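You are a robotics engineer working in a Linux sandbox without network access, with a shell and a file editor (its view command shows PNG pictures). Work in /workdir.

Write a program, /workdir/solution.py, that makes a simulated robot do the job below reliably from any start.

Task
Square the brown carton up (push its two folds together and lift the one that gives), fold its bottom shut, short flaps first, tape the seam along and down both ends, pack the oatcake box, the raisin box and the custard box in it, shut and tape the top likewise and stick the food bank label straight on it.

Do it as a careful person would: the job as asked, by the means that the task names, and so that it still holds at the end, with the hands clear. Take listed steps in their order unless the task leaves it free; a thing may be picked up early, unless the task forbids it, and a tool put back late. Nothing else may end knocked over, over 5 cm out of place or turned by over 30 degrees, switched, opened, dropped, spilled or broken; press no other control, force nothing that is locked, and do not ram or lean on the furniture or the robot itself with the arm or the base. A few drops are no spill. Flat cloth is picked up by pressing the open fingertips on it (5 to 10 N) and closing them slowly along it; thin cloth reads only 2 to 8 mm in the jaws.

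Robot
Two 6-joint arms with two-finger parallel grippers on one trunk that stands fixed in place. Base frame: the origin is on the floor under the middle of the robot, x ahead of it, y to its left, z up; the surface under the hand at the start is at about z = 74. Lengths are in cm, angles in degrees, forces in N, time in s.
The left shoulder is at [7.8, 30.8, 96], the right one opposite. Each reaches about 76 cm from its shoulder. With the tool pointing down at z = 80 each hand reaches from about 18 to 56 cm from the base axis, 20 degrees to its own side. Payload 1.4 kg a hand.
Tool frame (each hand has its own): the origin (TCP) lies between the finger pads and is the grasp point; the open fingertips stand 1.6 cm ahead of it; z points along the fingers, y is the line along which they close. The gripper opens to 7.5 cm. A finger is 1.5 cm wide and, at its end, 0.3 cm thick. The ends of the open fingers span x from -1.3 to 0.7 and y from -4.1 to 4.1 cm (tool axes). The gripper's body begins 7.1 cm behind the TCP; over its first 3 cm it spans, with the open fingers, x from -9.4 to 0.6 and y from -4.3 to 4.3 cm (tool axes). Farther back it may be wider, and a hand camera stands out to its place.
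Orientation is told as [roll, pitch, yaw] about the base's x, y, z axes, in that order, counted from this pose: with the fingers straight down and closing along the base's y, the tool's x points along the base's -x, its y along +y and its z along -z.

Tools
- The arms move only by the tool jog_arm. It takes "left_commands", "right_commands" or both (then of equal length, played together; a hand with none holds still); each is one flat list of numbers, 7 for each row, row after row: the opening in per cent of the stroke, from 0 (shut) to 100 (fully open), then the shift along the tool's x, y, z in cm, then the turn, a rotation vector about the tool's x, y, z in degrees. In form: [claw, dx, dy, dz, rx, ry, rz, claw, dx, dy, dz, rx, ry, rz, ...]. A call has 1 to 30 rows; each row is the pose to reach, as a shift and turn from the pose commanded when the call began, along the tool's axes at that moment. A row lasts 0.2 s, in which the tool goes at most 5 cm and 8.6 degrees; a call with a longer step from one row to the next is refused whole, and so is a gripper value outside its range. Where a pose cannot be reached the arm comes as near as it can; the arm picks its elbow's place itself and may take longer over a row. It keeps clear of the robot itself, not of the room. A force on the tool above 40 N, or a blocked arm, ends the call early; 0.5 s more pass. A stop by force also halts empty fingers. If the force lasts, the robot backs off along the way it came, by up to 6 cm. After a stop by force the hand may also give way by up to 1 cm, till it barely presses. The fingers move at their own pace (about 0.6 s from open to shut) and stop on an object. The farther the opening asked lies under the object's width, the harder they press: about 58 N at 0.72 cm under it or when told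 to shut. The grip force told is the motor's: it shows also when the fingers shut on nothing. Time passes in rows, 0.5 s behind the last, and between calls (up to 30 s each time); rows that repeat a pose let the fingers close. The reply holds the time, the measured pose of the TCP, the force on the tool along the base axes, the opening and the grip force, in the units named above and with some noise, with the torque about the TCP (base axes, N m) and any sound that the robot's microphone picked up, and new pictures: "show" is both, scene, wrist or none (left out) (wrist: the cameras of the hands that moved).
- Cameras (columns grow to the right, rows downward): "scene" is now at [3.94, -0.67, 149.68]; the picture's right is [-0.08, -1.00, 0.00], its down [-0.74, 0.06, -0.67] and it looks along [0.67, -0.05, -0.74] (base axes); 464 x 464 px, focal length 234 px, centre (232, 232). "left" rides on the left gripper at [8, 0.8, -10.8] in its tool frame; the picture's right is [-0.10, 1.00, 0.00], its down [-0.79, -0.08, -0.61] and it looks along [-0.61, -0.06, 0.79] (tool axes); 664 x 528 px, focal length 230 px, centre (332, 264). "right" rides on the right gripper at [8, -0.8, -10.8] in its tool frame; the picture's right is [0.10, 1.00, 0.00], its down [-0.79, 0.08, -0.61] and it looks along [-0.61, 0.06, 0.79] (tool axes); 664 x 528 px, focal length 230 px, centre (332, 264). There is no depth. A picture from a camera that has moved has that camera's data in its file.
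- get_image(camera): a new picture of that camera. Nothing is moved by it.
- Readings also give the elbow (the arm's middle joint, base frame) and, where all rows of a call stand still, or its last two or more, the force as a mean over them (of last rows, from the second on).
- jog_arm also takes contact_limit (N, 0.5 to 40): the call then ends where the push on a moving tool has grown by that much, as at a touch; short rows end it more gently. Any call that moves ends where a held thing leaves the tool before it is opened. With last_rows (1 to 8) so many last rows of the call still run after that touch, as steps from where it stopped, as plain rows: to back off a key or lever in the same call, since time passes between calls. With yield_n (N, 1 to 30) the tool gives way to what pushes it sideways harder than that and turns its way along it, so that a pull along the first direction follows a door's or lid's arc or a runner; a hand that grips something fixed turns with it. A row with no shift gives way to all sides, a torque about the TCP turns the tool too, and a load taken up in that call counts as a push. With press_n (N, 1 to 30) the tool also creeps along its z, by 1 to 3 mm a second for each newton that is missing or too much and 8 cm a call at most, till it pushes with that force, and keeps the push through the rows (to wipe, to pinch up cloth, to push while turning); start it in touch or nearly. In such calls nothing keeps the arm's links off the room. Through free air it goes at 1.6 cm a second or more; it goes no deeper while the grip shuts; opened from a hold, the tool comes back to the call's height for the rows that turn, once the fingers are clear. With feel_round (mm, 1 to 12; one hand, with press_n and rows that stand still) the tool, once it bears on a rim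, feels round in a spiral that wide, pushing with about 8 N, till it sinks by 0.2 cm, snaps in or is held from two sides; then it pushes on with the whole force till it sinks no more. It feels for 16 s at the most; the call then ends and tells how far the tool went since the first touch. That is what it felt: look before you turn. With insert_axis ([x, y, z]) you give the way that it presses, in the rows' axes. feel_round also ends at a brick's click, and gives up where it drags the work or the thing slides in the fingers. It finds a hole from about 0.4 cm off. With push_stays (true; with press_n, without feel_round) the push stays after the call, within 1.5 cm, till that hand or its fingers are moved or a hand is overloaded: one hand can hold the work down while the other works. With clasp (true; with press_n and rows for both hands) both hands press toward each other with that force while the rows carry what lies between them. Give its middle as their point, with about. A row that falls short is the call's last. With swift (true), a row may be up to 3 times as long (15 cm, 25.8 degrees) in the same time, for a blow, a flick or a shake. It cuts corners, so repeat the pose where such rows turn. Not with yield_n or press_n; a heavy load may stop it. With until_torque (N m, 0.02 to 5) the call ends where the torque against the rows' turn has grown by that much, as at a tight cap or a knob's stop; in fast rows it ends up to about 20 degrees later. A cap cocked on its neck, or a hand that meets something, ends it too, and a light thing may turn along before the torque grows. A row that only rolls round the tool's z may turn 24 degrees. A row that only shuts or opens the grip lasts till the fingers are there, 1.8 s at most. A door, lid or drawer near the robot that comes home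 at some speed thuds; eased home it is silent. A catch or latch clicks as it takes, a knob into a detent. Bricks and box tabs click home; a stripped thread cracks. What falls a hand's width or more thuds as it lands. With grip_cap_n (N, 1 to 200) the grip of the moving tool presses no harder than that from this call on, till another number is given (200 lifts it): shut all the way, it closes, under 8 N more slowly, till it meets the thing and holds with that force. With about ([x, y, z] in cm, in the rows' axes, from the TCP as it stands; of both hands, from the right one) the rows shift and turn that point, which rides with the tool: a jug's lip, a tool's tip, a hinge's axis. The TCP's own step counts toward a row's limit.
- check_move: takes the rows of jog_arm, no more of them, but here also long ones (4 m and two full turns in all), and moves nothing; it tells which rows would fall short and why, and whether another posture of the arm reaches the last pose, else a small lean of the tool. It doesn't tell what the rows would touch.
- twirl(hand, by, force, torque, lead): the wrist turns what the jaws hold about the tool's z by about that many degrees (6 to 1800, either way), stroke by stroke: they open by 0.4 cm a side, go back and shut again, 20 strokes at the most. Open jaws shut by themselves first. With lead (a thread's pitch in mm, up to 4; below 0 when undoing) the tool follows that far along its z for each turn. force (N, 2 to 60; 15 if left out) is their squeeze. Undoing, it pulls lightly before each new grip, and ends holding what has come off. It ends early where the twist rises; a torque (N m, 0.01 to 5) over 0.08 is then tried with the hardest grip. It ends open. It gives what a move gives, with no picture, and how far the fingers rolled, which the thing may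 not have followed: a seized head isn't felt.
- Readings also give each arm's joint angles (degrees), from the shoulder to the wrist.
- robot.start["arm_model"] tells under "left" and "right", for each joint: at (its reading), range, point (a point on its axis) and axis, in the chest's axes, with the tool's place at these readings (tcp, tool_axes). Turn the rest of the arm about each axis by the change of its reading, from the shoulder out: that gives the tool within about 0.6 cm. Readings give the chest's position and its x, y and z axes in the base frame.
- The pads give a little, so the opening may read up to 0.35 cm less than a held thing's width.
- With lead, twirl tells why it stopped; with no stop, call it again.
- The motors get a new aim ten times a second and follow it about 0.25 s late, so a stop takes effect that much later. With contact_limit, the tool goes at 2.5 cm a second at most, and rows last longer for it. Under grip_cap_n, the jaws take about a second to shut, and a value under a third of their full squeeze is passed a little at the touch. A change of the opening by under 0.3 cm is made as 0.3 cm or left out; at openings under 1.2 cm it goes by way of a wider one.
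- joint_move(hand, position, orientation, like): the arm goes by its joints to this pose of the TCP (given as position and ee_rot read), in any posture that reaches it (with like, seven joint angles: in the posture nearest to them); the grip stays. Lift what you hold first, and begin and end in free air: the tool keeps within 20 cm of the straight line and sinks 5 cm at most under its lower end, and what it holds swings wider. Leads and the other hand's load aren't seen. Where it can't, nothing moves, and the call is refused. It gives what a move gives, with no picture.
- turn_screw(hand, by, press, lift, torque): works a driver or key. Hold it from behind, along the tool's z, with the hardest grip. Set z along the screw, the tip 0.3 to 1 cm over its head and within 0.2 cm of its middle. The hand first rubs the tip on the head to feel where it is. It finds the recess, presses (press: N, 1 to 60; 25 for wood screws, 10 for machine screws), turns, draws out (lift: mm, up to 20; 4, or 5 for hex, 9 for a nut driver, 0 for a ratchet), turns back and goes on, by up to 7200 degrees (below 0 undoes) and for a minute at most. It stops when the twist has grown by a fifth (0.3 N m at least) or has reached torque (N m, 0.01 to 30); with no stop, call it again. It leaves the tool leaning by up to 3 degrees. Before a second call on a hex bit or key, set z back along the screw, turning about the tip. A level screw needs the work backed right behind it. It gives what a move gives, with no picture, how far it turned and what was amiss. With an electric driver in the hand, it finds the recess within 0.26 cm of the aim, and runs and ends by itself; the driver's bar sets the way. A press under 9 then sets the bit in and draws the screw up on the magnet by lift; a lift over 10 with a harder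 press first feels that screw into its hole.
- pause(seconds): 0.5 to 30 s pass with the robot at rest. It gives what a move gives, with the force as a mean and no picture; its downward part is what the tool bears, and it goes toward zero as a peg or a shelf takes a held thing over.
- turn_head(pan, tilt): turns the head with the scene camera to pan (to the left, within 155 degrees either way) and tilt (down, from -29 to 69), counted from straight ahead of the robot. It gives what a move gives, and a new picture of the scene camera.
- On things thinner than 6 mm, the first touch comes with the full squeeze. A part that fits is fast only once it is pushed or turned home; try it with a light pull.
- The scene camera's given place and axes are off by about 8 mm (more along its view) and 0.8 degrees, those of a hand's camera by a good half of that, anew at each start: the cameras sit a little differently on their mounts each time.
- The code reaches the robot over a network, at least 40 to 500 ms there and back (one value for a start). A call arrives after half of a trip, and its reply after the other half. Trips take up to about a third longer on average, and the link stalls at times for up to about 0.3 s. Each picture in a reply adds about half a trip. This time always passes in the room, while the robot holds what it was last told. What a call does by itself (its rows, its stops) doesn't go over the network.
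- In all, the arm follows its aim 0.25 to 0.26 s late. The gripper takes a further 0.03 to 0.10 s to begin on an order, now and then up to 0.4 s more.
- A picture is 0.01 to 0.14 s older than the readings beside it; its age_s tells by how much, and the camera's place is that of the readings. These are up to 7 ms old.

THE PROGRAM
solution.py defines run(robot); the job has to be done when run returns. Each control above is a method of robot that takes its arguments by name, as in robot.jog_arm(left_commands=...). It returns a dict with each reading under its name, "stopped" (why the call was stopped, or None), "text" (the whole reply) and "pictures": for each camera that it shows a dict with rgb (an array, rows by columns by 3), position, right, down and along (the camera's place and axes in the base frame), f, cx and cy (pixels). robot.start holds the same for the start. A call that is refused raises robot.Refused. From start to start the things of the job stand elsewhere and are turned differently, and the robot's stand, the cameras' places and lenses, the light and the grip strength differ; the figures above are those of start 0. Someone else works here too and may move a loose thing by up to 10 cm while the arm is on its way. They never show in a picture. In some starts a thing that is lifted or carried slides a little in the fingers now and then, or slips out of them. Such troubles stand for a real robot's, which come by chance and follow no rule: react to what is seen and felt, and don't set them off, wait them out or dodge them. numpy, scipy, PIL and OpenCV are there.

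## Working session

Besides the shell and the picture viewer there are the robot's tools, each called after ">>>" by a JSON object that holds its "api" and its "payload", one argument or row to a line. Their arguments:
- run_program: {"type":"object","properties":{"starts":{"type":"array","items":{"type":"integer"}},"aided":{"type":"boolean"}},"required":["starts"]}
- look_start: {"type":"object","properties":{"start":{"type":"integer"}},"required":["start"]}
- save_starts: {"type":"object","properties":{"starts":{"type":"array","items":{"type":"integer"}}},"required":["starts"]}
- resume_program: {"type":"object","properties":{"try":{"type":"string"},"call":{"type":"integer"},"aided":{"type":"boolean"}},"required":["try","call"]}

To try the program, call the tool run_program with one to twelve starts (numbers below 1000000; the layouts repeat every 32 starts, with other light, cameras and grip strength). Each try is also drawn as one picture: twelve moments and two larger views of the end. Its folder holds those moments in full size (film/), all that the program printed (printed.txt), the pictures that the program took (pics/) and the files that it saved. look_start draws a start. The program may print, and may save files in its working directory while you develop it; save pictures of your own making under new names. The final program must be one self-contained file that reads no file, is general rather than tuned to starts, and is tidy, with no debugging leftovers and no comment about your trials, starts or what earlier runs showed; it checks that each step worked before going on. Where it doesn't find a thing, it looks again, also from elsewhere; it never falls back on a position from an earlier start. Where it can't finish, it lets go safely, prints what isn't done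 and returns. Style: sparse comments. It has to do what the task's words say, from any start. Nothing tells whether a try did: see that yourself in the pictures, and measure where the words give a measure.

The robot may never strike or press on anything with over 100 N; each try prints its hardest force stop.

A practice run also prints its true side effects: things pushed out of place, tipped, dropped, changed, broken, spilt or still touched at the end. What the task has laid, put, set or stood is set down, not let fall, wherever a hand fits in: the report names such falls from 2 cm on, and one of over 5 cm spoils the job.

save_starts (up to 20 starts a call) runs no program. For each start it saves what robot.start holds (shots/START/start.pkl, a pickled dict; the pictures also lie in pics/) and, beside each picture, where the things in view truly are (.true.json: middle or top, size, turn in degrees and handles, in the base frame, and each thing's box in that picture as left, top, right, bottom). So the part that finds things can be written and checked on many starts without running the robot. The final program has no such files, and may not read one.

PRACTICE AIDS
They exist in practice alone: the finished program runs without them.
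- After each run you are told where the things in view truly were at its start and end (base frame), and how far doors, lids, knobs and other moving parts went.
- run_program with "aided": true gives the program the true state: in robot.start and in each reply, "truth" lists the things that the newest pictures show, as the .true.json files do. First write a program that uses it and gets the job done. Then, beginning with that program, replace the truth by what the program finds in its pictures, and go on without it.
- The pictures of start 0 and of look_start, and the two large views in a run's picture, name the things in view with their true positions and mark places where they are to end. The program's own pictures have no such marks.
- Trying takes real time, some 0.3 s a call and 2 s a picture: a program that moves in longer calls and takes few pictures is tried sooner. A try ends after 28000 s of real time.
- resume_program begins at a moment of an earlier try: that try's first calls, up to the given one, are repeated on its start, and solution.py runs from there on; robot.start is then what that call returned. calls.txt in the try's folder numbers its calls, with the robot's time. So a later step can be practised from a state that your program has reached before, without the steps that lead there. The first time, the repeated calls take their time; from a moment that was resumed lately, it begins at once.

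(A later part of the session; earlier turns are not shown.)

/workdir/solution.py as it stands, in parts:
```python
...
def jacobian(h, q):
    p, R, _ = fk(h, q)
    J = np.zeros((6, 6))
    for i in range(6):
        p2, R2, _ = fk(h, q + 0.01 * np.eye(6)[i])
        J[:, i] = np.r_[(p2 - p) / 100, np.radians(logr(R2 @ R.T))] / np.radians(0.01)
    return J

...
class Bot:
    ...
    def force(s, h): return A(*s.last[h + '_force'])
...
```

```bash
cd /workdir && mkdir -p old && cp src/*.py old/ && cat > src/kin.py <<'E'
import cv2
import numpy as np
from scipy.spatial.transform import Rotation as Rot

X, Y, Z = np.eye(3)
DOWN = np.diag([-1.0, 1.0, -1.0])


def A(*v):
    return np.array(v, float)


def norm(v):
    return float(np.linalg.norm(v))


def unit(v):
    return np.asarray(v, float) / norm(v)


def sin(a):
    return np.sin(np.radians(a))


def cos(a):
    return np.cos(np.radians(a))


def wrap(a, period=360):
    return (a + period / 2) % period - period / 2


def heading(v):
    return float(np.degrees(np.arctan2(v[1], v[0])))


def rotv(v):
    return cv2.Rodrigues(np.radians(np.asarray(v, float)))[0]


def logr(R):
    return Rot.from_matrix(R).as_rotvec(degrees=True)


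def rpy(r, p, y):
    return rotv(Z * y) @ rotv(Y * p) @ rotv(X * r) @ DOWN


def to_rpy(R):
    return Rot.from_matrix(R @ DOWN).as_euler('xyz', degrees=True)


def frame(z, x):
    z = unit(z)
    x = unit(x - z * np.dot(x, z))
    return np.column_stack([x, np.cross(z, x), z])


def lean(way, tilt, roll=0):
    """Fingers tilted from straight down toward a heading, then rolled."""
    return rotv(Z * way) @ rotv(-Y * tilt) @ rotv(Z * roll) @ DOWN


# ---------------------------------------------------------------- arm model

SIDE = {'left': 1, 'right': -1}
UPPER, FORE, BEND, WRIST, HAND, CRANK = 26.4, 25.22, 13.76, 7.4, 16.55, 4.45
LIMITS = np.array([[-148, 173], [-88, 118], [16, 175], [-88, 88], [2, 178], [-118, 118]], float)
STIFFNESS = A(80, 80, 80, 10, 10, 10)
FRICTION = A(0.33, 0.52, 0.55, 0.6, 0.52, 0.35)


def ik(hand, p, R):
    """Joint angles for a TCP pose, and their least distance from a limit."""
    s, z = SIDE[hand], R[:, 2]
    w = p - CRANK * R[:, 0] - HAND * z - A(6, 30 * s, 96)
    az = np.arctan2(w[1], w[0])
    e, n = A(np.cos(az), np.sin(az), 0), A(-np.sin(az), np.cos(az), 0)
    side = np.arcsin(np.clip(z @ n, -1, 1))
    pitch = (np.arctan2(z @ e, z[2]) + 0.5) % (2 * np.pi) - 0.5
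    r = np.hypot(w[0], w[1]) - 2 - WRIST * np.sin(pitch)
    v = w[2] - WRIST * np.cos(pitch)
    c = (r * r + v * v - UPPER ** 2 - FORE ** 2) / (2 * UPPER * FORE)
    elbow = np.arccos(np.clip(c, -1, 1))
    shoulder = np.arctan2(r, v) - np.arctan2(FORE * np.sin(elbow), UPPER + FORE * np.cos(elbow))
    x0 = np.cos(pitch) * e - np.sin(pitch) * Z
    roll = np.arctan2(R[:, 0] @ np.cross(z, x0), R[:, 0] @ x0)
    q = np.degrees([-s * az, shoulder, elbow, pitch - shoulder - elbow, s * side, -s * roll])
    q += [0, 0, BEND, -BEND, 90, 0]
    return q, min((q - LIMITS[:, 0]).min(), (LIMITS[:, 1] - q).min()) + min(0, (1 - c) * 200)


def chain(hand, q):
    """TCP pose, and a point and the axis of each joint."""
    s = SIDE[hand]
    e, n = A(cos(q[0]), -s * sin(q[0]), 0), A(s * sin(q[0]), cos(q[0]), 0)
    pitch, side, roll = q[1] + q[2] + q[3], s * (q[4] - 90), -s * q[5]
    p0 = A(6, 30 * s, 96)
    p1 = p0 + 2 * e
    p2 = p1 + UPPER * (sin(q[1]) * e + cos(q[1]) * Z)
    p3 = p2 + FORE * (sin(q[1] + q[2] - BEND) * e + cos(q[1] + q[2] - BEND) * Z)
    d = sin(pitch) * e + cos(pitch) * Z
    p4 = p3 + WRIST * d
    z, x0 = cos(side) * d + sin(side) * n, cos(pitch) * e - sin(pitch) * Z
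    x = cos(roll) * x0 + sin(roll) * np.cross(z, x0)
    R = np.column_stack([x, np.cross(z, x), z])
    return p4 + CRANK * x + HAND * z, R, np.array([p0, p1, p2, p3, p4, p4]), np.array([-s * Z, n, n, n, -s * x0, -s * z])


def fk(hand, q):
    return chain(hand, q)[:2]


def give(hand, q, point, force):
    """Degrees by which the joints must be aimed further to exert a force at a point."""
    points, axes = chain(hand, q)[2:]
    return np.degrees(np.cross(axes, point - points) @ force / 100 / STIFFNESS)

E
cat > src/bot.py <<'E'

# ---------------------------------------------------------------- motion

HANDS = ('left', 'right')
TCP, TIP = A(0, 0, 0), A(-0.1, 0, 1.6)


class Aim:
    """Where the tool point `at` is to be, the tool's axes, the force it exerts and the grip."""

    def __init__(self, p, R, at=TIP, f=(0, 0, 0), grip=None):
        self.p, self.R, self.at, self.f, self.grip = A(*p), R, A(*at), A(*f), grip

    def point(self, at):
        return self.p + self.R @ (at - self.at)

    def but(self, by=(0, 0, 0), **changes):
        aim = Aim(**{**vars(self), **changes})
        aim.p = aim.p + A(*by)
        return aim

    def joints(self, hand):
        return ik(hand, self.point(TCP), self.R)


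class Arm:
    def __init__(self, hand, reading):
        self.hand, self.load = hand, None
        self.grip = 100 if reading[hand + '_grip_width'] > 7 else 0
        self.read(reading)
        self.settle()

    def read(self, reading):
        hand = self.hand
        self.p, self.R = A(*reading[hand + '_position']), rpy(*reading[hand + '_ee_rot'])
        self.force, self.width = A(*reading[hand + '_force']), reading[hand + '_grip_width']

    def settle(self):
        self.sent = self.p, self.R
        self.aim = Aim(self.p, self.R, TCP, grip=self.grip)
        self.q, self.play, self.trim = self.aim.joints(self.hand)[0], np.zeros(6), np.zeros(6)

    def point(self, at=TIP):
        return self.p + self.R @ at

    def command(self, aim):
        """The pose to ask for, so that the soft joints come to rest at the aim."""
        q = aim.joints(self.hand)[0]
        self.play = np.clip(self.play + (q - self.q) / 0.12, -1, 1)
        self.q, self.aim, self.grip = q, aim, aim.grip
        ask = q + self.play * FRICTION + self.trim + give(self.hand, q, aim.p, aim.f)
        if self.load:
            ask += give(self.hand, q, aim.point(self.load[1]), self.load[0] * Z)
        return fk(self.hand, np.clip(ask, LIMITS[:, 0] + 0.7, LIMITS[:, 1] - 0.7))


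def between(hand, a, b, t, swing):
    f = a.f + (b.f - a.f) * t
    if swing:
        qa, qb = a.joints(hand)[0], b.joints(hand)[0]
        p, R = fk(hand, qa + (qb - qa) * t)
        return Aim(p + R @ b.at, R, b.at, f, b.grip)
    start = a.point(b.at)
    return Aim(start + (b.p - start) * t, a.R @ rotv(logr(a.R.T @ b.R) * t), b.at, f, b.grip)


def span(a, b, step, turn):
    return max(norm(b[0] - a[0]) / step, norm(logr(a[1].T @ b[1])) / turn)


class Body:
    def __init__(self, robot):
        self.robot, self.last = robot, robot.start
        self.arm = {hand: Arm(hand, robot.start) for hand in HANDS}
        self.left, self.right = self.arm['left'], self.arm['right']

    def take(self, reply):
        self.last = reply
        for arm in self.arm.values():
            arm.read(reply)
        return reply

    def move(self, left=None, right=None, step=4.0, turn=7.5, hold=0, swing=False, **options):
        """Runs the hands through their aims together; False if the robot stopped short."""
        ways = {h: list(w) if isinstance(w, (list, tuple)) else [w]
                for h, w in zip(HANDS, (left, right)) if w is not None}
        rows = {h: [] for h in ways}
        for k in range(max(map(len, ways.values()))):
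            legs, count = {}, 1
            for h, way in ways.items():
                a, b = self.arm[h].aim, way[min(k, len(way) - 1)]
                b = b.but(grip=a.grip) if b.grip is None else b
                poses = [between(h, a, b, t, swing) for t in np.linspace(0, 1, 5 if swing else 2)]
                poses = [(m.point(TCP), m.R) for m in poses]
                length = sum(span(p, q, step, turn) for p, q in zip(poses, poses[1:]))
                legs[h], count = (a, b), max(count, int(np.ceil(max(length, norm(b.f - a.f) / 2.5))))
            for i in range(1, count + 1):
                for h, (a, b) in legs.items():
                    rows[h].append((*self.arm[h].command(between(h, a, b, i / count, swing)), b.grip))
        return self.play({h: r + r[-1:] * hold for h, r in rows.items()}, **options)

    def play(self, rows, **options):
        queue, at = [], {h: self.arm[h].sent for h in rows}
        for row in zip(*rows.values()):
            row = dict(zip(rows, row))
            count = int(max(span(at[h], row[h], 4.9, 8.4) for h in row)) + 1
            for t in np.arange(1, count + 1) / count:
                queue.append({h: (at[h][0] + (p - at[h][0]) * t, at[h][1] @ rotv(logr(at[h][1].T @ R) * t), grip)
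                              for h, (p, R, grip) in row.items()})
            at = row
        for i in range(0, len(queue), 30):
            part, commands = queue[i:i + 30], {}
            for h in rows:
                p, R = self.arm[h].sent
                commands[h + '_commands'] = [float(v) for row in part for v in
                                             (row[h][2], *(R.T @ (row[h][0] - p)), *logr(R.T @ row[h][1]))]
                self.arm[h].sent = part[-1][h][:2]
            reply = self.take(self.robot.jog_arm(**commands, **options))
            if reply['stopped'] or 'out of reach' in reply['text']:
                for h in HANDS if reply['stopped'] else rows:
                    self.arm[h].settle()
                return False
        return True

    def steady(self, *hands, within=0.15, tries=3):
        """Trims the joints of hands in free air until the readings meet the aims."""
        for _ in range(tries):
            rows = {}
            for h in hands:
                arm = self.arm[h]
                if norm(arm.point(arm.aim.at) - arm.aim.p) > within:
                    error = arm.q - ik(h, arm.p, arm.R)[0]
                    off = np.abs(error) > 0.12
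                    arm.play = np.where(off, np.sign(error), arm.play)
                    arm.trim = arm.trim + np.where(off, 0.8 * np.clip(error, -3, 3), 0)
                    rows[h] = [(*arm.command(arm.aim), arm.grip)]
            if not rows or not self.play(rows):
                break

E
cat > src/dbg.py <<'E'
import pickle, base64, sys
np.set_printoptions(precision=1, suppress=True, linewidth=200)
LOG = []
KNOWN = ('t:', 'left_', 'right_', 'chest', 'head', 'left joints', 'right joints', 'stops so far')
def truth(b):
    return {t['name']: t for t in b.last.get('truth', [])}
def say(b, tag='', names=('brown carton',), hands=HANDS):
    s = f"[{tag}] t{b.last['t']:.0f}"
    for h in hands:
        a = b.arm[h]; p = a.point(a.aim.at)
        s += f" {h[0].upper()}{p} e{p - a.aim.p} F{a.force.round().astype(int)}"
    T = truth(b)
    s += ' ' + ' '.join(''.join(w[0] for w in n.split()[2:]) + f"={t['now']:.0f}" for n, t in sorted(T.items()) if 'now' in t and abs(t['now']) > 0.5)
    for n in names:
        if n in T: t = T[n]; s += f" |{n[:5]} {t['centre']} y{t['yaw']:.0f} t{t['tilt']}"
    print(s.replace('  ', ' '))
_play = Body.play
def play(s, rows, **kw):
    for h, r in rows.items():
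        q, m = s.arm[h].aim.joints(h)
        if m < 0: print('UNREACHABLE', h, s.arm[h].aim.p, q.round(), round(m, 1))
    ok = _play(s, rows, **kw)
    for l in s.last['text'].split('\n'):
        if l and not l.startswith(KNOWN): print('   !', l[:220])
    LOG.append(({k: v for k, v in s.last.items() if k != 'pictures'}, {h: a.sent for h, a in s.arm.items()}))
    pickle.dump(LOG, open('log.pkl', 'wb'))
    return ok
Body.play = play
def checkpoint(b, tag):
    st = {k: v for k, v in vars(b).items() if k not in ('robot', 'last')}
    def plain(v):
        if isinstance(v, dict): return {k: plain(x) for k, x in v.items()}
        if isinstance(v, (list, tuple)): return type(v)(plain(x) for x in v)
        if type(v).__name__ in globals() and hasattr(v, '__dict__'): return {'__class': type(v).__name__, **plain(vars(v))}
        return v
    pickle.dump((b.last['t'], plain(st), {k: v for k, v in b.last.items() if k != 'pictures'}), open(f'ck_{tag}.pkl', 'wb'))
def restore(b):
    def build(v):
        if isinstance(v, dict):
            d = {k: build(x) for k, x in v.items() if k != '__class'}
            if '__class' in v:
                o = object.__new__(globals()[v['__class']]); o.__dict__.update(d); return o
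            return d
        if isinstance(v, (list, tuple)): return type(v)(build(x) for x in v)
        return v
    vars(b).update(build(pickle.loads(base64.b64decode(RESUME))[1]))
    b.left, b.right = b.arm['left'], b.arm['right']
    b.take(b.robot.start)
E
cat > mk.py <<'E'
import sys,glob,os,pickle,base64,subprocess
os.chdir('/workdir'); a=sys.argv[1:]; extra="RESUME = None\n"
if '@' in a[-1]:
    run,tag=a.pop().split('@'); d=[r for r in sorted(glob.glob('runs/*')) if os.path.basename(r).startswith(run)][0]
    raw=open(f'{d}/ck_{tag}.pkl','rb').read(); t=pickle.loads(raw)[0]
    calls=[l.split() for l in open(d+'/calls.txt') if l[0].isdigit()]
    n=min(calls,key=lambda c:abs(float(c[1])-t)); print('resume',os.path.basename(d),'call',n,t)
    extra=f"RESUME = {base64.b64encode(raw).decode()!r}\nSTAGE = {tag!r}\n"
open('solution.py','w').write(''.join(open(f'src/{f}.py').read() for f in ['kin','bot','dbg']+a)+extra)
subprocess.run(['python3','-m','py_compile','solution.py']); subprocess.run(['date'])
E
cat > dry.py <<'E'
import sys,pickle,json,os,base64,importlib.util,numpy as np
os.chdir('/workdir/tmp')
spec=importlib.util.spec_from_file_location('sol','/workdir/solution.py'); S=importlib.util.module_from_spec(spec); spec.loader.exec_module(S)
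class Mock:
    class Refused(Exception): pass
    def __init__(s,n):
        s.start=pickle.load(open(f'/workdir/shots/{n}/start.pkl','rb'))
        T={}
        for c in ['scene','left','right']:
            for t in json.load(open(f'/workdir/shots/{n}/pics/000_{c}.true.json'))['things']: T[t['name']]=t
        s.start['truth']=list(T.values())
        s.r=dict(s.start)
        if S.RESUME:
            _,st,last=pickle.loads(base64.b64decode(S.RESUME)); s.start=dict(s.start,**last); s.r=dict(s.start)
            for h in S.HANDS: p,R=st['arm'][h]['sent']; s.r[h+'_position']=list(p); s.r[h+'_ee_rot']=list(S.to_rpy(R))
        s.r['text']='t: 0'
    def jog_arm(s,**k):
        s.r=dict(s.r); n=0
        for h in ('left','right'):
            rows=k.get(h+'_commands')
            if rows:
                a=np.array(rows).reshape(-1,7); n=len(a); p=np.array(s.r[h+'_position']); R=S.rpy(*s.r[h+'_ee_rot'])
                s.r[h+'_position']=list(p+R@a[-1,1:4]); s.r[h+'_ee_rot']=list(S.to_rpy(R@S.rotv(a[-1,4:])))
        s.r['t']=round(s.r['t']+n*.2+.7,1)
        return s.r
    def __getattr__(s,k): return lambda **kw: s.r
_cmd=S.Arm.command; worst={}
def cmd(s,aim):
    q,m=aim.joints(s.hand)
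    if m<worst.get(s.hand,(3,))[0]: worst[s.hand]=(m,aim.p.round(1),q.round())
    return _cmd(s,aim)
S.Arm.command=cmd
_p=S._play
def p2(s,rows,**k):
    for h,w in worst.items(): print('MARGIN',h,round(w[0],1),w[1],w[2],'t',s.last['t'])
    worst.clear(); return _p(s,rows,**k)
S._play=p2
m=Mock(int(sys.argv[1])); S.run(m); print('MARGIN end t',m.r['t'])
E
python3 - <<'E'
import sys; sys.path.insert(0,'src')
import kin as K, importlib.util, numpy as np
spec=importlib.util.spec_from_file_location('o','old/kin.py'); O=importlib.util.module_from_spec(spec); spec.loader.exec_module(O)
for h in ('left','right'):
    q=np.array([20,30,90,40,60,50.]); p,R=K.fk(h,q); p2,R2,_=O.fk(h,q); f=np.array([3,5,-7.])
    print(abs(p-p2).max(),abs(R-R2).max(),K.ik(h,p,R)[0].round(2),(K.give(h,q,p,f)-np.degrees(O.jacobian(h,q).T@np.r_[f,0,0,0]/O.STIFF)).round(2),abs(K.rpy(10,20,30)-O.rpy(10,20,30)).max())
E
cat > src/exp7.py <<'E'
def run(robot):
    b = Body(robot)
    x, yl, yr = 46.5, 3.85, -33.85
    RL = rotv([-8, 0, 0]) @ lean(0, 15)
    RR = rotv([33, 0, 0]) @ lean(0, 10)
    L = lambda y, z, f=(0, 0, 0): Aim((x, y, z), RL, f=f, grip=0)
    R = lambda y, z, f=(0, 0, 0): Aim((x, y, z), RR, f=f, grip=0)
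    b.move(L(yl + 2.0, 82), R(yr - 2, 84), swing=True); say(b, 'over')
    b.move(L(yl + 2.0, 73.3), R(yr - 2, 73.5), step=1); say(b, 'down')
    zl, zr = b.left.point()[2], b.right.point()[2]
    b.move(L(yl + 2.0, zl, (0, 0, -25)), R(yr - 2, zr + 0.3), step=1); say(b, 'anchor')
    b.move(right=R(yr + 2.2, zr + 0.3), step=0.6); say(b, 'touch')
    y = b.right.point()[1]
    b.move(right=R(y, zr + 0.3, (0, 8, 0)), step=0.6); say(b, 'push')
    y = b.right.point()[1]
    b.move(right=R(y + 0.1, zr + 3, (0, 8, 0)), step=0.6, show='both'); say(b, 'lift')
    for F in (16, 24, 29, 33, 37):
        y = b.right.point()[1]
        if not b.move(L(yl + 2.0, zl, (0, -F / 2, -25)), R(y, zr + 3, (0, F, -0.08 * F)), hold=1): break
        say(b, F)
    say(b, 'end')
E
python3 mk.py exp7; python3 dry.py 3 | grep MARGIN
```

```text
0.0 0.0 [20. 30. 90. 40. 60. 50.] [-0.  0.  0.  0.  0. -0.] 2.220446049250313e-16
0.0 0.0 [20. 30. 90. 40. 60. 50.] [ 0.  0.  0.  0.  0. -0.] 2.220446049250313e-16
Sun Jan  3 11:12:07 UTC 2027
MARGIN end t 22.5
```

```bash
cd /workdir; ls; ls src runs; cat src/kin.py; cat src/bot.py; cat src/dbg.py; cat src/exp7.py; cat mk.py
```

```text
__pycache__
dry.py
dry2.py
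mk.py
mk.sh
old
pics
runs
shots
solution.py
src
start0
tmp
v.py
runs:
003_start2
004_start13
005_start13
006_start13
007_start13
008_start13
009_start13
010_start13
011_start13
012_start13
013_start13
014_start3
015_start13
016_start13
017_start13
018_start3
019_start3
020_start3
021_start3
021_start45

src:
bot.py
core0.py
dbg.py
exp1.py
exp2.py
exp3.py
exp4.py
exp5.py
exp6.py
exp7.py
gunlib.py
kin.py
tiplib.py
import cv2
import numpy as np
from scipy.spatial.transform import Rotation as Rot

X, Y, Z = np.eye(3)
DOWN = np.diag([-1.0, 1.0, -1.0])


def A(*v):
    return np.array(v, float)


def norm(v):
    return float(np.linalg.norm(v))


def unit(v):
    return np.asarray(v, float) / norm(v)


def sin(a):
    return np.sin(np.radians(a))


def cos(a):
    return np.cos(np.radians(a))


def wrap(a, period=360):
    return (a + period / 2) % period - period / 2


def heading(v):
    return float(np.degrees(np.arctan2(v[1], v[0])))


def rotv(v):
    return cv2.Rodrigues(np.radians(np.asarray(v, float)))[0]


def logr(R):
    return Rot.from_matrix(R).as_rotvec(degrees=True)


def rpy(r, p, y):
    return rotv(Z * y) @ rotv(Y * p) @ rotv(X * r) @ DOWN


def to_rpy(R):
    return Rot.from_matrix(R @ DOWN).as_euler('xyz', degrees=True)


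def frame(z, x):
    z = unit(z)
    x = unit(x - z * np.dot(x, z))
    return np.column_stack([x, np.cross(z, x), z])


def lean(way, tilt, roll=0):
    """Fingers tilted from straight down toward a heading, then rolled."""
    return rotv(Z * way) @ rotv(-Y * tilt) @ rotv(Z * roll) @ DOWN


# ---------------------------------------------------------------- arm model

SIDE = {'left': 1, 'right': -1}
UPPER, FORE, BEND, WRIST, HAND, CRANK = 26.4, 25.22, 13.76, 7.4, 16.55, 4.45
LIMITS = np.array([[-148, 173], [-88, 118], [16, 175], [-88, 88], [2, 178], [-118, 118]], float)
STIFFNESS = A(80, 80, 80, 10, 10, 10)
FRICTION = A(0.33, 0.52, 0.55, 0.6, 0.52, 0.35)


def ik(hand, p, R):
    """Joint angles for a TCP pose, and their least distance from a limit."""
    s, z = SIDE[hand], R[:, 2]
    w = p - CRANK * R[:, 0] - HAND * z - A(6, 30 * s, 96)
    az = np.arctan2(w[1], w[0])
    e, n = A(np.cos(az), np.sin(az), 0), A(-np.sin(az), np.cos(az), 0)
    side = np.arcsin(np.clip(z @ n, -1, 1))
    pitch = (np.arctan2(z @ e, z[2]) + 0.5) % (2 * np.pi) - 0.5
    r = np.hypot(w[0], w[1]) - 2 - WRIST * np.sin(pitch)
    v = w[2] - WRIST * np.cos(pitch)
    c = (r * r + v * v - UPPER ** 2 - FORE ** 2) / (2 * UPPER * FORE)
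    elbow = np.arccos(np.clip(c, -1, 1))
    shoulder = np.arctan2(r, v) - np.arctan2(FORE * np.sin(elbow), UPPER + FORE * np.cos(elbow))
    x0 = np.cos(pitch) * e - np.sin(pitch) * Z
    roll = np.arctan2(R[:, 0] @ np.cross(z, x0), R[:, 0] @ x0)
    q = np.degrees([-s * az, shoulder, elbow, pitch - shoulder - elbow, s * side, -s * roll])
    q += [0, 0, BEND, -BEND, 90, 0]
    return q, min((q - LIMITS[:, 0]).min(), (LIMITS[:, 1] - q).min()) + min(0, (1 - c) * 200)


def chain(hand, q):
    """TCP pose, and a point and the axis of each joint."""
    s = SIDE[hand]
    e, n = A(cos(q[0]), -s * sin(q[0]), 0), A(s * sin(q[0]), cos(q[0]), 0)
    pitch, side, roll = q[1] + q[2] + q[3], s * (q[4] - 90), -s * q[5]
    p0 = A(6, 30 * s, 96)
    p1 = p0 + 2 * e
    p2 = p1 + UPPER * (sin(q[1]) * e + cos(q[1]) * Z)
    p3 = p2 + FORE * (sin(q[1] + q[2] - BEND) * e + cos(q[1] + q[2] - BEND) * Z)
    d = sin(pitch) * e + cos(pitch) * Z
    p4 = p3 + WRIST * d
    z, x0 = cos(side) * d + sin(side) * n, cos(pitch) * e - sin(pitch) * Z
    x = cos(roll) * x0 + sin(roll) * np.cross(z, x0)
    R = np.column_stack([x, np.cross(z, x), z])
    return p4 + CRANK * x + HAND * z, R, np.array([p0, p1, p2, p3, p4, p4]), np.array([-s * Z, n, n, n, -s * x0, -s * z])


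def fk(hand, q):
    return chain(hand, q)[:2]


def give(hand, q, point, force):
    """Degrees by which the joints must be aimed further to exert a force at a point."""
    points, axes = chain(hand, q)[2:]
    return np.degrees(np.cross(axes, point - points) @ force / 100 / STIFFNESS)


# ---------------------------------------------------------------- motion

HANDS = ('left', 'right')
TCP, TIP = A(0, 0, 0), A(-0.1, 0, 1.6)


class Aim:
    """Where the tool point `at` is to be, the tool's axes, the force it exerts and the grip."""

    def __init__(self, p, R, at=TIP, f=(0, 0, 0), grip=None):
        self.p, self.R, self.at, self.f, self.grip = A(*p), R, A(*at), A(*f), grip

    def point(self, at):
        return self.p + self.R @ (at - self.at)

    def but(self, by=(0, 0, 0), **changes):
        aim = Aim(**{**vars(self), **changes})
        aim.p = aim.p + A(*by)
        return aim

    def joints(self, hand):
        return ik(hand, self.point(TCP), self.R)


class Arm:
    def __init__(self, hand, reading):
        self.hand, self.load = hand, None
        self.grip = 100 if reading[hand + '_grip_width'] > 7 else 0
        self.read(reading)
        self.settle()

    def read(self, reading):
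        hand = self.hand
        self.p, self.R = A(*reading[hand + '_position']), rpy(*reading[hand + '_ee_rot'])
        self.force, self.width = A(*reading[hand + '_force']), reading[hand + '_grip_width']

    def settle(self):
        self.sent = self.p, self.R
        self.aim = Aim(self.p, self.R, TCP, grip=self.grip)
        self.q, self.play, self.trim = self.aim.joints(self.hand)[0], np.zeros(6), np.zeros(6)

    def point(self, at=TIP):
        return self.p + self.R @ at

    def command(self, aim):
        """The pose to ask for, so that the soft joints come to rest at the aim."""
        q = aim.joints(self.hand)[0]
        self.play = np.clip(self.play + (q - self.q) / 0.12, -1, 1)
        self.q, self.aim, self.grip = q, aim, aim.grip
        ask = q + self.play * FRICTION + self.trim + give(self.hand, q, aim.p, aim.f)
        if self.load:
            ask += give(self.hand, q, aim.point(self.load[1]), self.load[0] * Z)
        return fk(self.hand, np.clip(ask, LIMITS[:, 0] + 0.7, LIMITS[:, 1] - 0.7))


def between(hand, a, b, t, swing):
    f = a.f + (b.f - a.f) * t
    if swing:
        qa, qb = a.joints(hand)[0], b.joints(hand)[0]
        p, R = fk(hand, qa + (qb - qa) * t)
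        return Aim(p + R @ b.at, R, b.at, f, b.grip)
    start = a.point(b.at)
    return Aim(start + (b.p - start) * t, a.R @ rotv(logr(a.R.T @ b.R) * t), b.at, f, b.grip)


def span(a, b, step, turn):
    return max(norm(b[0] - a[0]) / step, norm(logr(a[1].T @ b[1])) / turn)


class Body:
    def __init__(self, robot):
        self.robot, self.last = robot, robot.start
        self.arm = {hand: Arm(hand, robot.start) for hand in HANDS}
        self.left, self.right = self.arm['left'], self.arm['right']

    def take(self, reply):
        self.last = reply
        for arm in self.arm.values():
            arm.read(reply)
        return reply

    def move(self, left=None, right=None, step=4.0, turn=7.5, hold=0, swing=False, **options):
        """Runs the hands through their aims together; False if the robot stopped short."""
        ways = {h: list(w) if isinstance(w, (list, tuple)) else [w]
                for h, w in zip(HANDS, (left, right)) if w is not None}
        rows = {h: [] for h in ways}
        for k in range(max(map(len, ways.values()))):
            legs, count = {}, 1
            for h, way in ways.items():
                a, b = self.arm[h].aim, way[min(k, len(way) - 1)]
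                b = b.but(grip=a.grip) if b.grip is None else b
                poses = [between(h, a, b, t, swing) for t in np.linspace(0, 1, 5 if swing else 2)]
                poses = [(m.point(TCP), m.R) for m in poses]
                length = sum(span(p, q, step, turn) for p, q in zip(poses, poses[1:]))
                legs[h], count = (a, b), max(count, int(np.ceil(max(length, norm(b.f - a.f) / 2.5))))
            for i in range(1, count + 1):
                for h, (a, b) in legs.items():
                    rows[h].append((*self.arm[h].command(between(h, a, b, i / count, swing)), b.grip))
        return self.play({h: r + r[-1:] * hold for h, r in rows.items()}, **options)

    def play(self, rows, **options):
        queue, at = [], {h: self.arm[h].sent for h in rows}
        for row in zip(*rows.values()):
            row = dict(zip(rows, row))
            count = int(max(span(at[h], row[h], 4.9, 8.4) for h in row)) + 1
            for t in np.arange(1, count + 1) / count:
                queue.append({h: (at[h][0] + (p - at[h][0]) * t, at[h][1] @ rotv(logr(at[h][1].T @ R) * t), grip)
                              for h, (p, R, grip) in row.items()})
            at = row
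        for i in range(0, len(queue), 30):
            part, commands = queue[i:i + 30], {}
            for h in rows:
                p, R = self.arm[h].sent
                commands[h + '_commands'] = [float(v) for row in part for v in
                                             (row[h][2], *(R.T @ (row[h][0] - p)), *logr(R.T @ row[h][1]))]
                self.arm[h].sent = part[-1][h][:2]
            reply = self.take(self.robot.jog_arm(**commands, **options))
            if reply['stopped'] or 'out of reach' in reply['text']:
                for h in HANDS if reply['stopped'] else rows:
                    self.arm[h].settle()
                return False
        return True

    def steady(self, *hands, within=0.15, tries=3):
        """Trims the joints of hands in free air until the readings meet the aims."""
        for _ in range(tries):
            rows = {}
            for h in hands:
                arm = self.arm[h]
                if norm(arm.point(arm.aim.at) - arm.aim.p) > within:
                    error = arm.q - ik(h, arm.p, arm.R)[0]
                    off = np.abs(error) > 0.12
                    arm.play = np.where(off, np.sign(error), arm.play)
                    arm.trim = arm.trim + np.where(off, 0.8 * np.clip(error, -3, 3), 0)
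                    rows[h] = [(*arm.command(arm.aim), arm.grip)]
            if not rows or not self.play(rows):
                break

import pickle, base64, sys
np.set_printoptions(precision=1, suppress=True, linewidth=200)
LOG = []
KNOWN = ('t:', 'left_', 'right_', 'chest', 'head', 'left joints', 'right joints', 'stops so far')
def truth(b):
    return {t['name']: t for t in b.last.get('truth', [])}
def say(b, tag='', names=('brown carton',), hands=HANDS):
    s = f"[{tag}] t{b.last['t']:.0f}"
    for h in hands:
        a = b.arm[h]; p = a.point(a.aim.at)
        s += f" {h[0].upper()}{p} e{p - a.aim.p} F{a.force.round().astype(int)}"
    T = truth(b)
    s += ' ' + ' '.join(''.join(w[0] for w in n.split()[2:]) + f"={t['now']:.0f}" for n, t in sorted(T.items()) if 'now' in t and abs(t['now']) > 0.5)
    for n in names:
        if n in T: t = T[n]; s += f" |{n[:5]} {t['centre']} y{t['yaw']:.0f} t{t['tilt']}"
    print(s.replace('  ', ' '))
_play = Body.play
def play(s, rows, **kw):
    for h, r in rows.items():
        q, m = s.arm[h].aim.joints(h)
        if m < 0: print('UNREACHABLE', h, s.arm[h].aim.p, q.round(), round(m, 1))
    ok = _play(s, rows, **kw)
    for l in s.last['text'].split('\n'):
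        if l and not l.startswith(KNOWN): print('   !', l[:220])
    LOG.append(({k: v for k, v in s.last.items() if k != 'pictures'}, {h: a.sent for h, a in s.arm.items()}))
    pickle.dump(LOG, open('log.pkl', 'wb'))
    return ok
Body.play = play
def checkpoint(b, tag):
    st = {k: v for k, v in vars(b).items() if k not in ('robot', 'last')}
    def plain(v):
        if isinstance(v, dict): return {k: plain(x) for k, x in v.items()}
        if isinstance(v, (list, tuple)): return type(v)(plain(x) for x in v)
        if type(v).__name__ in globals() and hasattr(v, '__dict__'): return {'__class': type(v).__name__, **plain(vars(v))}
        return v
    pickle.dump((b.last['t'], plain(st), {k: v for k, v in b.last.items() if k != 'pictures'}), open(f'ck_{tag}.pkl', 'wb'))
def restore(b):
    def build(v):
            d = {k: build(x) for k, x in v.items() if k != '__class'}
            if '__class' in v:
                o = object.__new__(globals()[v['__class']]); o.__dict__.update(d); return o
            return d
        if isinstance(v, (list, tuple)): return type(v)(build(x) for x in v)
        return v
    vars(b).update(build(pickle.loads(base64.b64decode(RESUME))[1]))
    b.left, b.right = b.arm['left'], b.arm['right']
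    b.take(b.robot.start)
def run(robot):
    b = Body(robot)
    x, yl, yr = 46.5, 3.85, -33.85
    RL = rotv([-8, 0, 0]) @ lean(0, 15)
    RR = rotv([33, 0, 0]) @ lean(0, 10)
    L = lambda y, z, f=(0, 0, 0): Aim((x, y, z), RL, f=f, grip=0)
    R = lambda y, z, f=(0, 0, 0): Aim((x, y, z), RR, f=f, grip=0)
    b.move(L(yl + 2.0, 82), R(yr - 2, 84), swing=True); say(b, 'over')
    b.move(L(yl + 2.0, 73.3), R(yr - 2, 73.5), step=1); say(b, 'down')
    zl, zr = b.left.point()[2], b.right.point()[2]
    b.move(L(yl + 2.0, zl, (0, 0, -25)), R(yr - 2, zr + 0.3), step=1); say(b, 'anchor')
    b.move(right=R(yr + 2.2, zr + 0.3), step=0.6); say(b, 'touch')
    y = b.right.point()[1]
    b.move(right=R(y, zr + 0.3, (0, 8, 0)), step=0.6); say(b, 'push')
    y = b.right.point()[1]
    b.move(right=R(y + 0.1, zr + 3, (0, 8, 0)), step=0.6, show='both'); say(b, 'lift')
    for F in (16, 24, 29, 33, 37):
        y = b.right.point()[1]
        if not b.move(L(yl + 2.0, zl, (0, -F / 2, -25)), R(y, zr + 3, (0, F, -0.08 * F)), hold=1): break
        say(b, F)
    say(b, 'end')
import sys,glob,os,pickle,base64,subprocess
os.chdir('/workdir'); a=sys.argv[1:]; extra="RESUME = None\n"
if '@' in a[-1]:
    run,tag=a.pop().split('@'); d=[r for r in sorted(glob.glob('runs/*')) if os.path.basename(r).startswith(run)][0]
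    raw=open(f'{d}/ck_{tag}.pkl','rb').read(); t=pickle.loads(raw)[0]
    calls=[l.split() for l in open(d+'/calls.txt') if l[0].isdigit()]
    n=min(calls,key=lambda c:abs(float(c[1])-t)); print('resume',os.path.basename(d),'call',n,t)
    extra=f"RESUME = {base64.b64encode(raw).decode()!r}\nSTAGE = {tag!r}\n"
open('solution.py','w').write(''.join(open(f'src/{f}.py').read() for f in ['kin','bot','dbg']+a)+extra)
subprocess.run(['python3','-m','py_compile','solution.py']); subprocess.run(['date'])
```

View /workdir/start0/pics/000_scene.png

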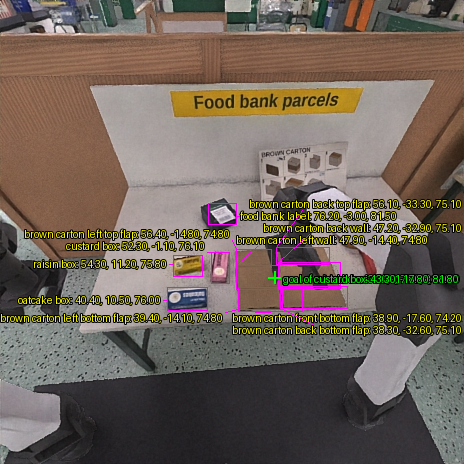

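>>> {"api": "run_program", "payload": {
  "starts": [3],
  "aided": true
}}

```text
start 3: the program ran to its end; ended at 22 s after 11 calls; force stops 0; side effects: none; picture: runs/022_start3/film.png
truly, at the start (base frame, cm): brown carton middle [47.0, -7.5, 74.2], turned -90.0 degrees; oatcake box middle [34.4, 17.0, 76.0], turned 64.0 degrees; brown carton inside top [42.5, -7.5, 81.8], turned -90.0 degrees; raisin box middle [47.7, 17.2, 75.8], turned 84.0 degrees; custard box middle [58.7, 15.9, 76.1], turned -134.0 degrees; food bank label middle [69.0, 5.0, 81.5], turned -90.0 degrees; brown carton front bottom flap middle [38.1, -7.5, 74.2], turned to 0.0 degrees (shut 90.0, open 0.0); brown carton back bottom flap middle [38.1, -22.5, 75.1], turned to 0.0 degrees (shut 90.0, open 0.0); brown carton left bottom flap middle [38.5, -4.0, 74.8], turned to 0.0 degrees (shut 90.0, open 0.0); brown carton back wall middle [47.0, -22.5, 75.1], turned to 178.0 degrees (shut 90.0, open 0.0); brown carton left wall middle [47.0, -4.0, 74.8], turned to 2.0 degrees (shut 90.0, open 0.0); brown carton front top flap middle [55.9, -7.5, 74.2], turned to 0.0 degrees (shut 90.0, open 0.0); brown carton left top flap middle [55.5, -4.0, 74.8], turned to 0.0 degrees (shut 90.0, open 0.0); brown carton back top flap middle [55.9, -22.5, 75.1], turned to 0.0 degrees (shut 90.0, open 0.0); red tape gun middle [53.4, -44.6, 76.9], turned 10.0 degrees
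truly, at the end (base frame, cm): brown carton middle [47.4, -5.9, 74.2], turned -88.0 degrees; oatcake box middle [34.4, 17.0, 76.0], turned 64.0 degrees; brown carton inside top [42.9, -6.0, 81.8], turned -88.0 degrees; raisin box middle [47.7, 17.2, 75.8], turned 84.0 degrees; custard box middle [58.7, 15.9, 76.1], turned -134.0 degrees; food bank label middle [69.0, 5.0, 81.5], turned -90.0 degrees; brown carton left wall middle [47.3, -2.3, 74.8], turned to 2.0 degrees (shut 90.0, open 0.0); brown carton right wall middle [47.9, -24.4, 74.4], turned to 2.0 degrees (shut 90.0, open 0.0); brown carton left bottom flap middle [38.8, -2.6, 74.8], turned to 0.1 degrees (shut 90.0, open 0.0); brown carton right bottom flap middle [39.4, -24.6, 74.4], turned to 0.0 degrees (shut 90.0, open 0.0); brown carton back wall middle [47.8, -20.8, 75.1], turned to 178.0 degrees (shut 90.0, open 0.0); brown carton left top flap middle [55.7, -2.1, 74.8], turned to 0.1 degrees (shut 90.0, open 0.0); brown carton front bottom flap middle [38.5, -6.1, 74.2], turned to 0.0 degrees (shut 90.0, open 0.0); brown carton back bottom flap middle [38.9, -21.1, 75.1], turned to 0.1 degrees (shut 90.0, open 0.0); red tape gun middle [53.4, -44.6, 76.9], turned 10.0 degrees; brown carton back top flap middle [56.6, -20.6, 75.1], turned to 0.1 degrees (shut 90.0, open 0.0)
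truly, parts that move: brown carton front bottom flap turns from 90 (shut) to 0 (open) degrees: 0 at the start, 0 to 0 on the way, 0 at the end; brown carton back bottom flap turns from 90 (shut) to 0 (open) degrees: 0 at the start, 0 to 0.1 on the way, 0.1 at the end; brown carton left bottom flap turns from 90 (shut) to 0 (open) degrees: 0 at the start, 0 to 0.1 on the way, 0.1 at the end; brown carton back wall turns from 90 (shut) to 0 (open) degrees: 178 at the start, 178 to 178 on the way, 178 at the end; brown carton left wall turns from 90 (shut) to 0 (open) degrees: 2 at the start, 2 to 2 on the way, 2 at the end; brown carton front top flap turns from 90 (shut) to 0 (open) degrees: 0 at the start, 0 to 0 on the way, 0 at the end; brown carton left top flap turns from 90 (shut) to 0 (open) degrees: 0 at the start, 0 to 0.1 on the way, 0.1 at the end; brown carton back top flap turns from 90 (shut) to 0 (open) degrees: 0 at the start, 0 to 0.1 on the way, 0.1 at the end
[over] t2 L[46.4 5.6 82.3] e[-0.1 -0.2 0.3] F[-8 5 0] R[ 46.6 -36.1 84.2] e[ 0.1 -0.2 0.2] F[-8 4 0] bw=178 lw=2 |brown [47.0, -7.5, 74.2] y-90 t0
[down] t5 L[46.4 5.6 73.8] e[-0.1 -0.3 0.5] F[0 0 4] R[ 46.5 -36.2 74.4] e[ 0. -0.3 0.9] F[-3 1 5] bw=178 lw=2 |brown [47.0, -7.5, 74.2] y-90 t0
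[anchor] t8 L[45.9 6. 73.5] e[-0.6 0.1 -0.2] F[-2 1 24] R[ 46.2 -36.  74.6] e[-0.3 -0.2 -0.1] F[ 3 -1 -2] bw=178 lw=2 |brown [47.0, -7.5, 74.2] y-90 t0
[touch] t10 L[45.8 6. 73.5] e[-0.7 0.1 -0.3] F[-1 1 22] R[ 46.6 -31.8 74.4] e[ 0.1 -0.2 -0.3] F[ 5 -4 -2] bw=178 lw=2 |brown [47.0, -5.9, 74.2] y-90 t0
[push] t12 L[45.8 6. 73.5] e[-0.7 0.1 -0.3] F[-1 1 25] R[ 46.3 -31.5 74.5] e[-0.2 0.3 -0.2] F[ 0 -8 -2] bw=178 lw=2 |brown [47.0, -5.9, 74.2] y-90 t0
[lift] t14 L[45.8 6. 73.5] e[-0.7 0.1 -0.3] F[-1 1 23] R[ 46.5 -31.4 77.1] e[ 0.  0. -0.3] F[-1 -9 -3] bw=178 lw=2 rw=2 |brown [47.1, -5.9, 75.0] y-90 t4
[16] t16 L[46.  5.5 73.7] e[-0.5 -0.4 -0.1] F[ 0 8 24] R[ 46.5 -31.1 77.3] e[ 0.  0.3 -0.1] F[ 0 -16  0] bw=178 lw=2 rw=2 |brown [47.1, -5.9, 75.1] y-90 t5
[24] t17 L[46.  5.3 73.7] e[-0.5 -0.5 -0.1] F[ 0 11 23] R[ 46.6 -30.8 77.3] e[ 0.1 0.3 -0.1] F[ 3 -25  2] bw=178 lw=2 rw=2 |brown [47.2, -5.9, 75.0] y-89 t4
[29] t19 L[46.  5.2 73.7] e[-0.5 -0.6 -0. ] F[-1 15 24] R[ 46.8 -30.7 77.2] e[ 0.3 0.2 -0.2] F[ 1 -29  0] bw=178 lw=2 rw=2 |brown [47.2, -5.9, 75.0] y-89 t4
[33] t20 L[46.  5.2 73.7] e[-0.5 -0.7 -0. ] F[-3 16 24] R[ 46.8 -30.5 77.3] e[ 0.3 0.2 -0.1] F[ 5 -33  1] bw=178 lw=2 rw=2 |brown [47.2, -5.9, 75.0] y-89 t4
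   ! stopped in row 3 (right hand): the arm was blocked (hand on something outside); the commanded pose is now the measured one
[end] t22 L[45.7 6.2 75.4] e[0. 0. 0.] F[ 2 -1 0] R[ 47.5 -32.6 77.8] e[0. 0. 0.] F[ 3 -1 0] bw=178 lw=2 rw=2 |brown [47.4, -5.9, 74.2] y-88 t0
```

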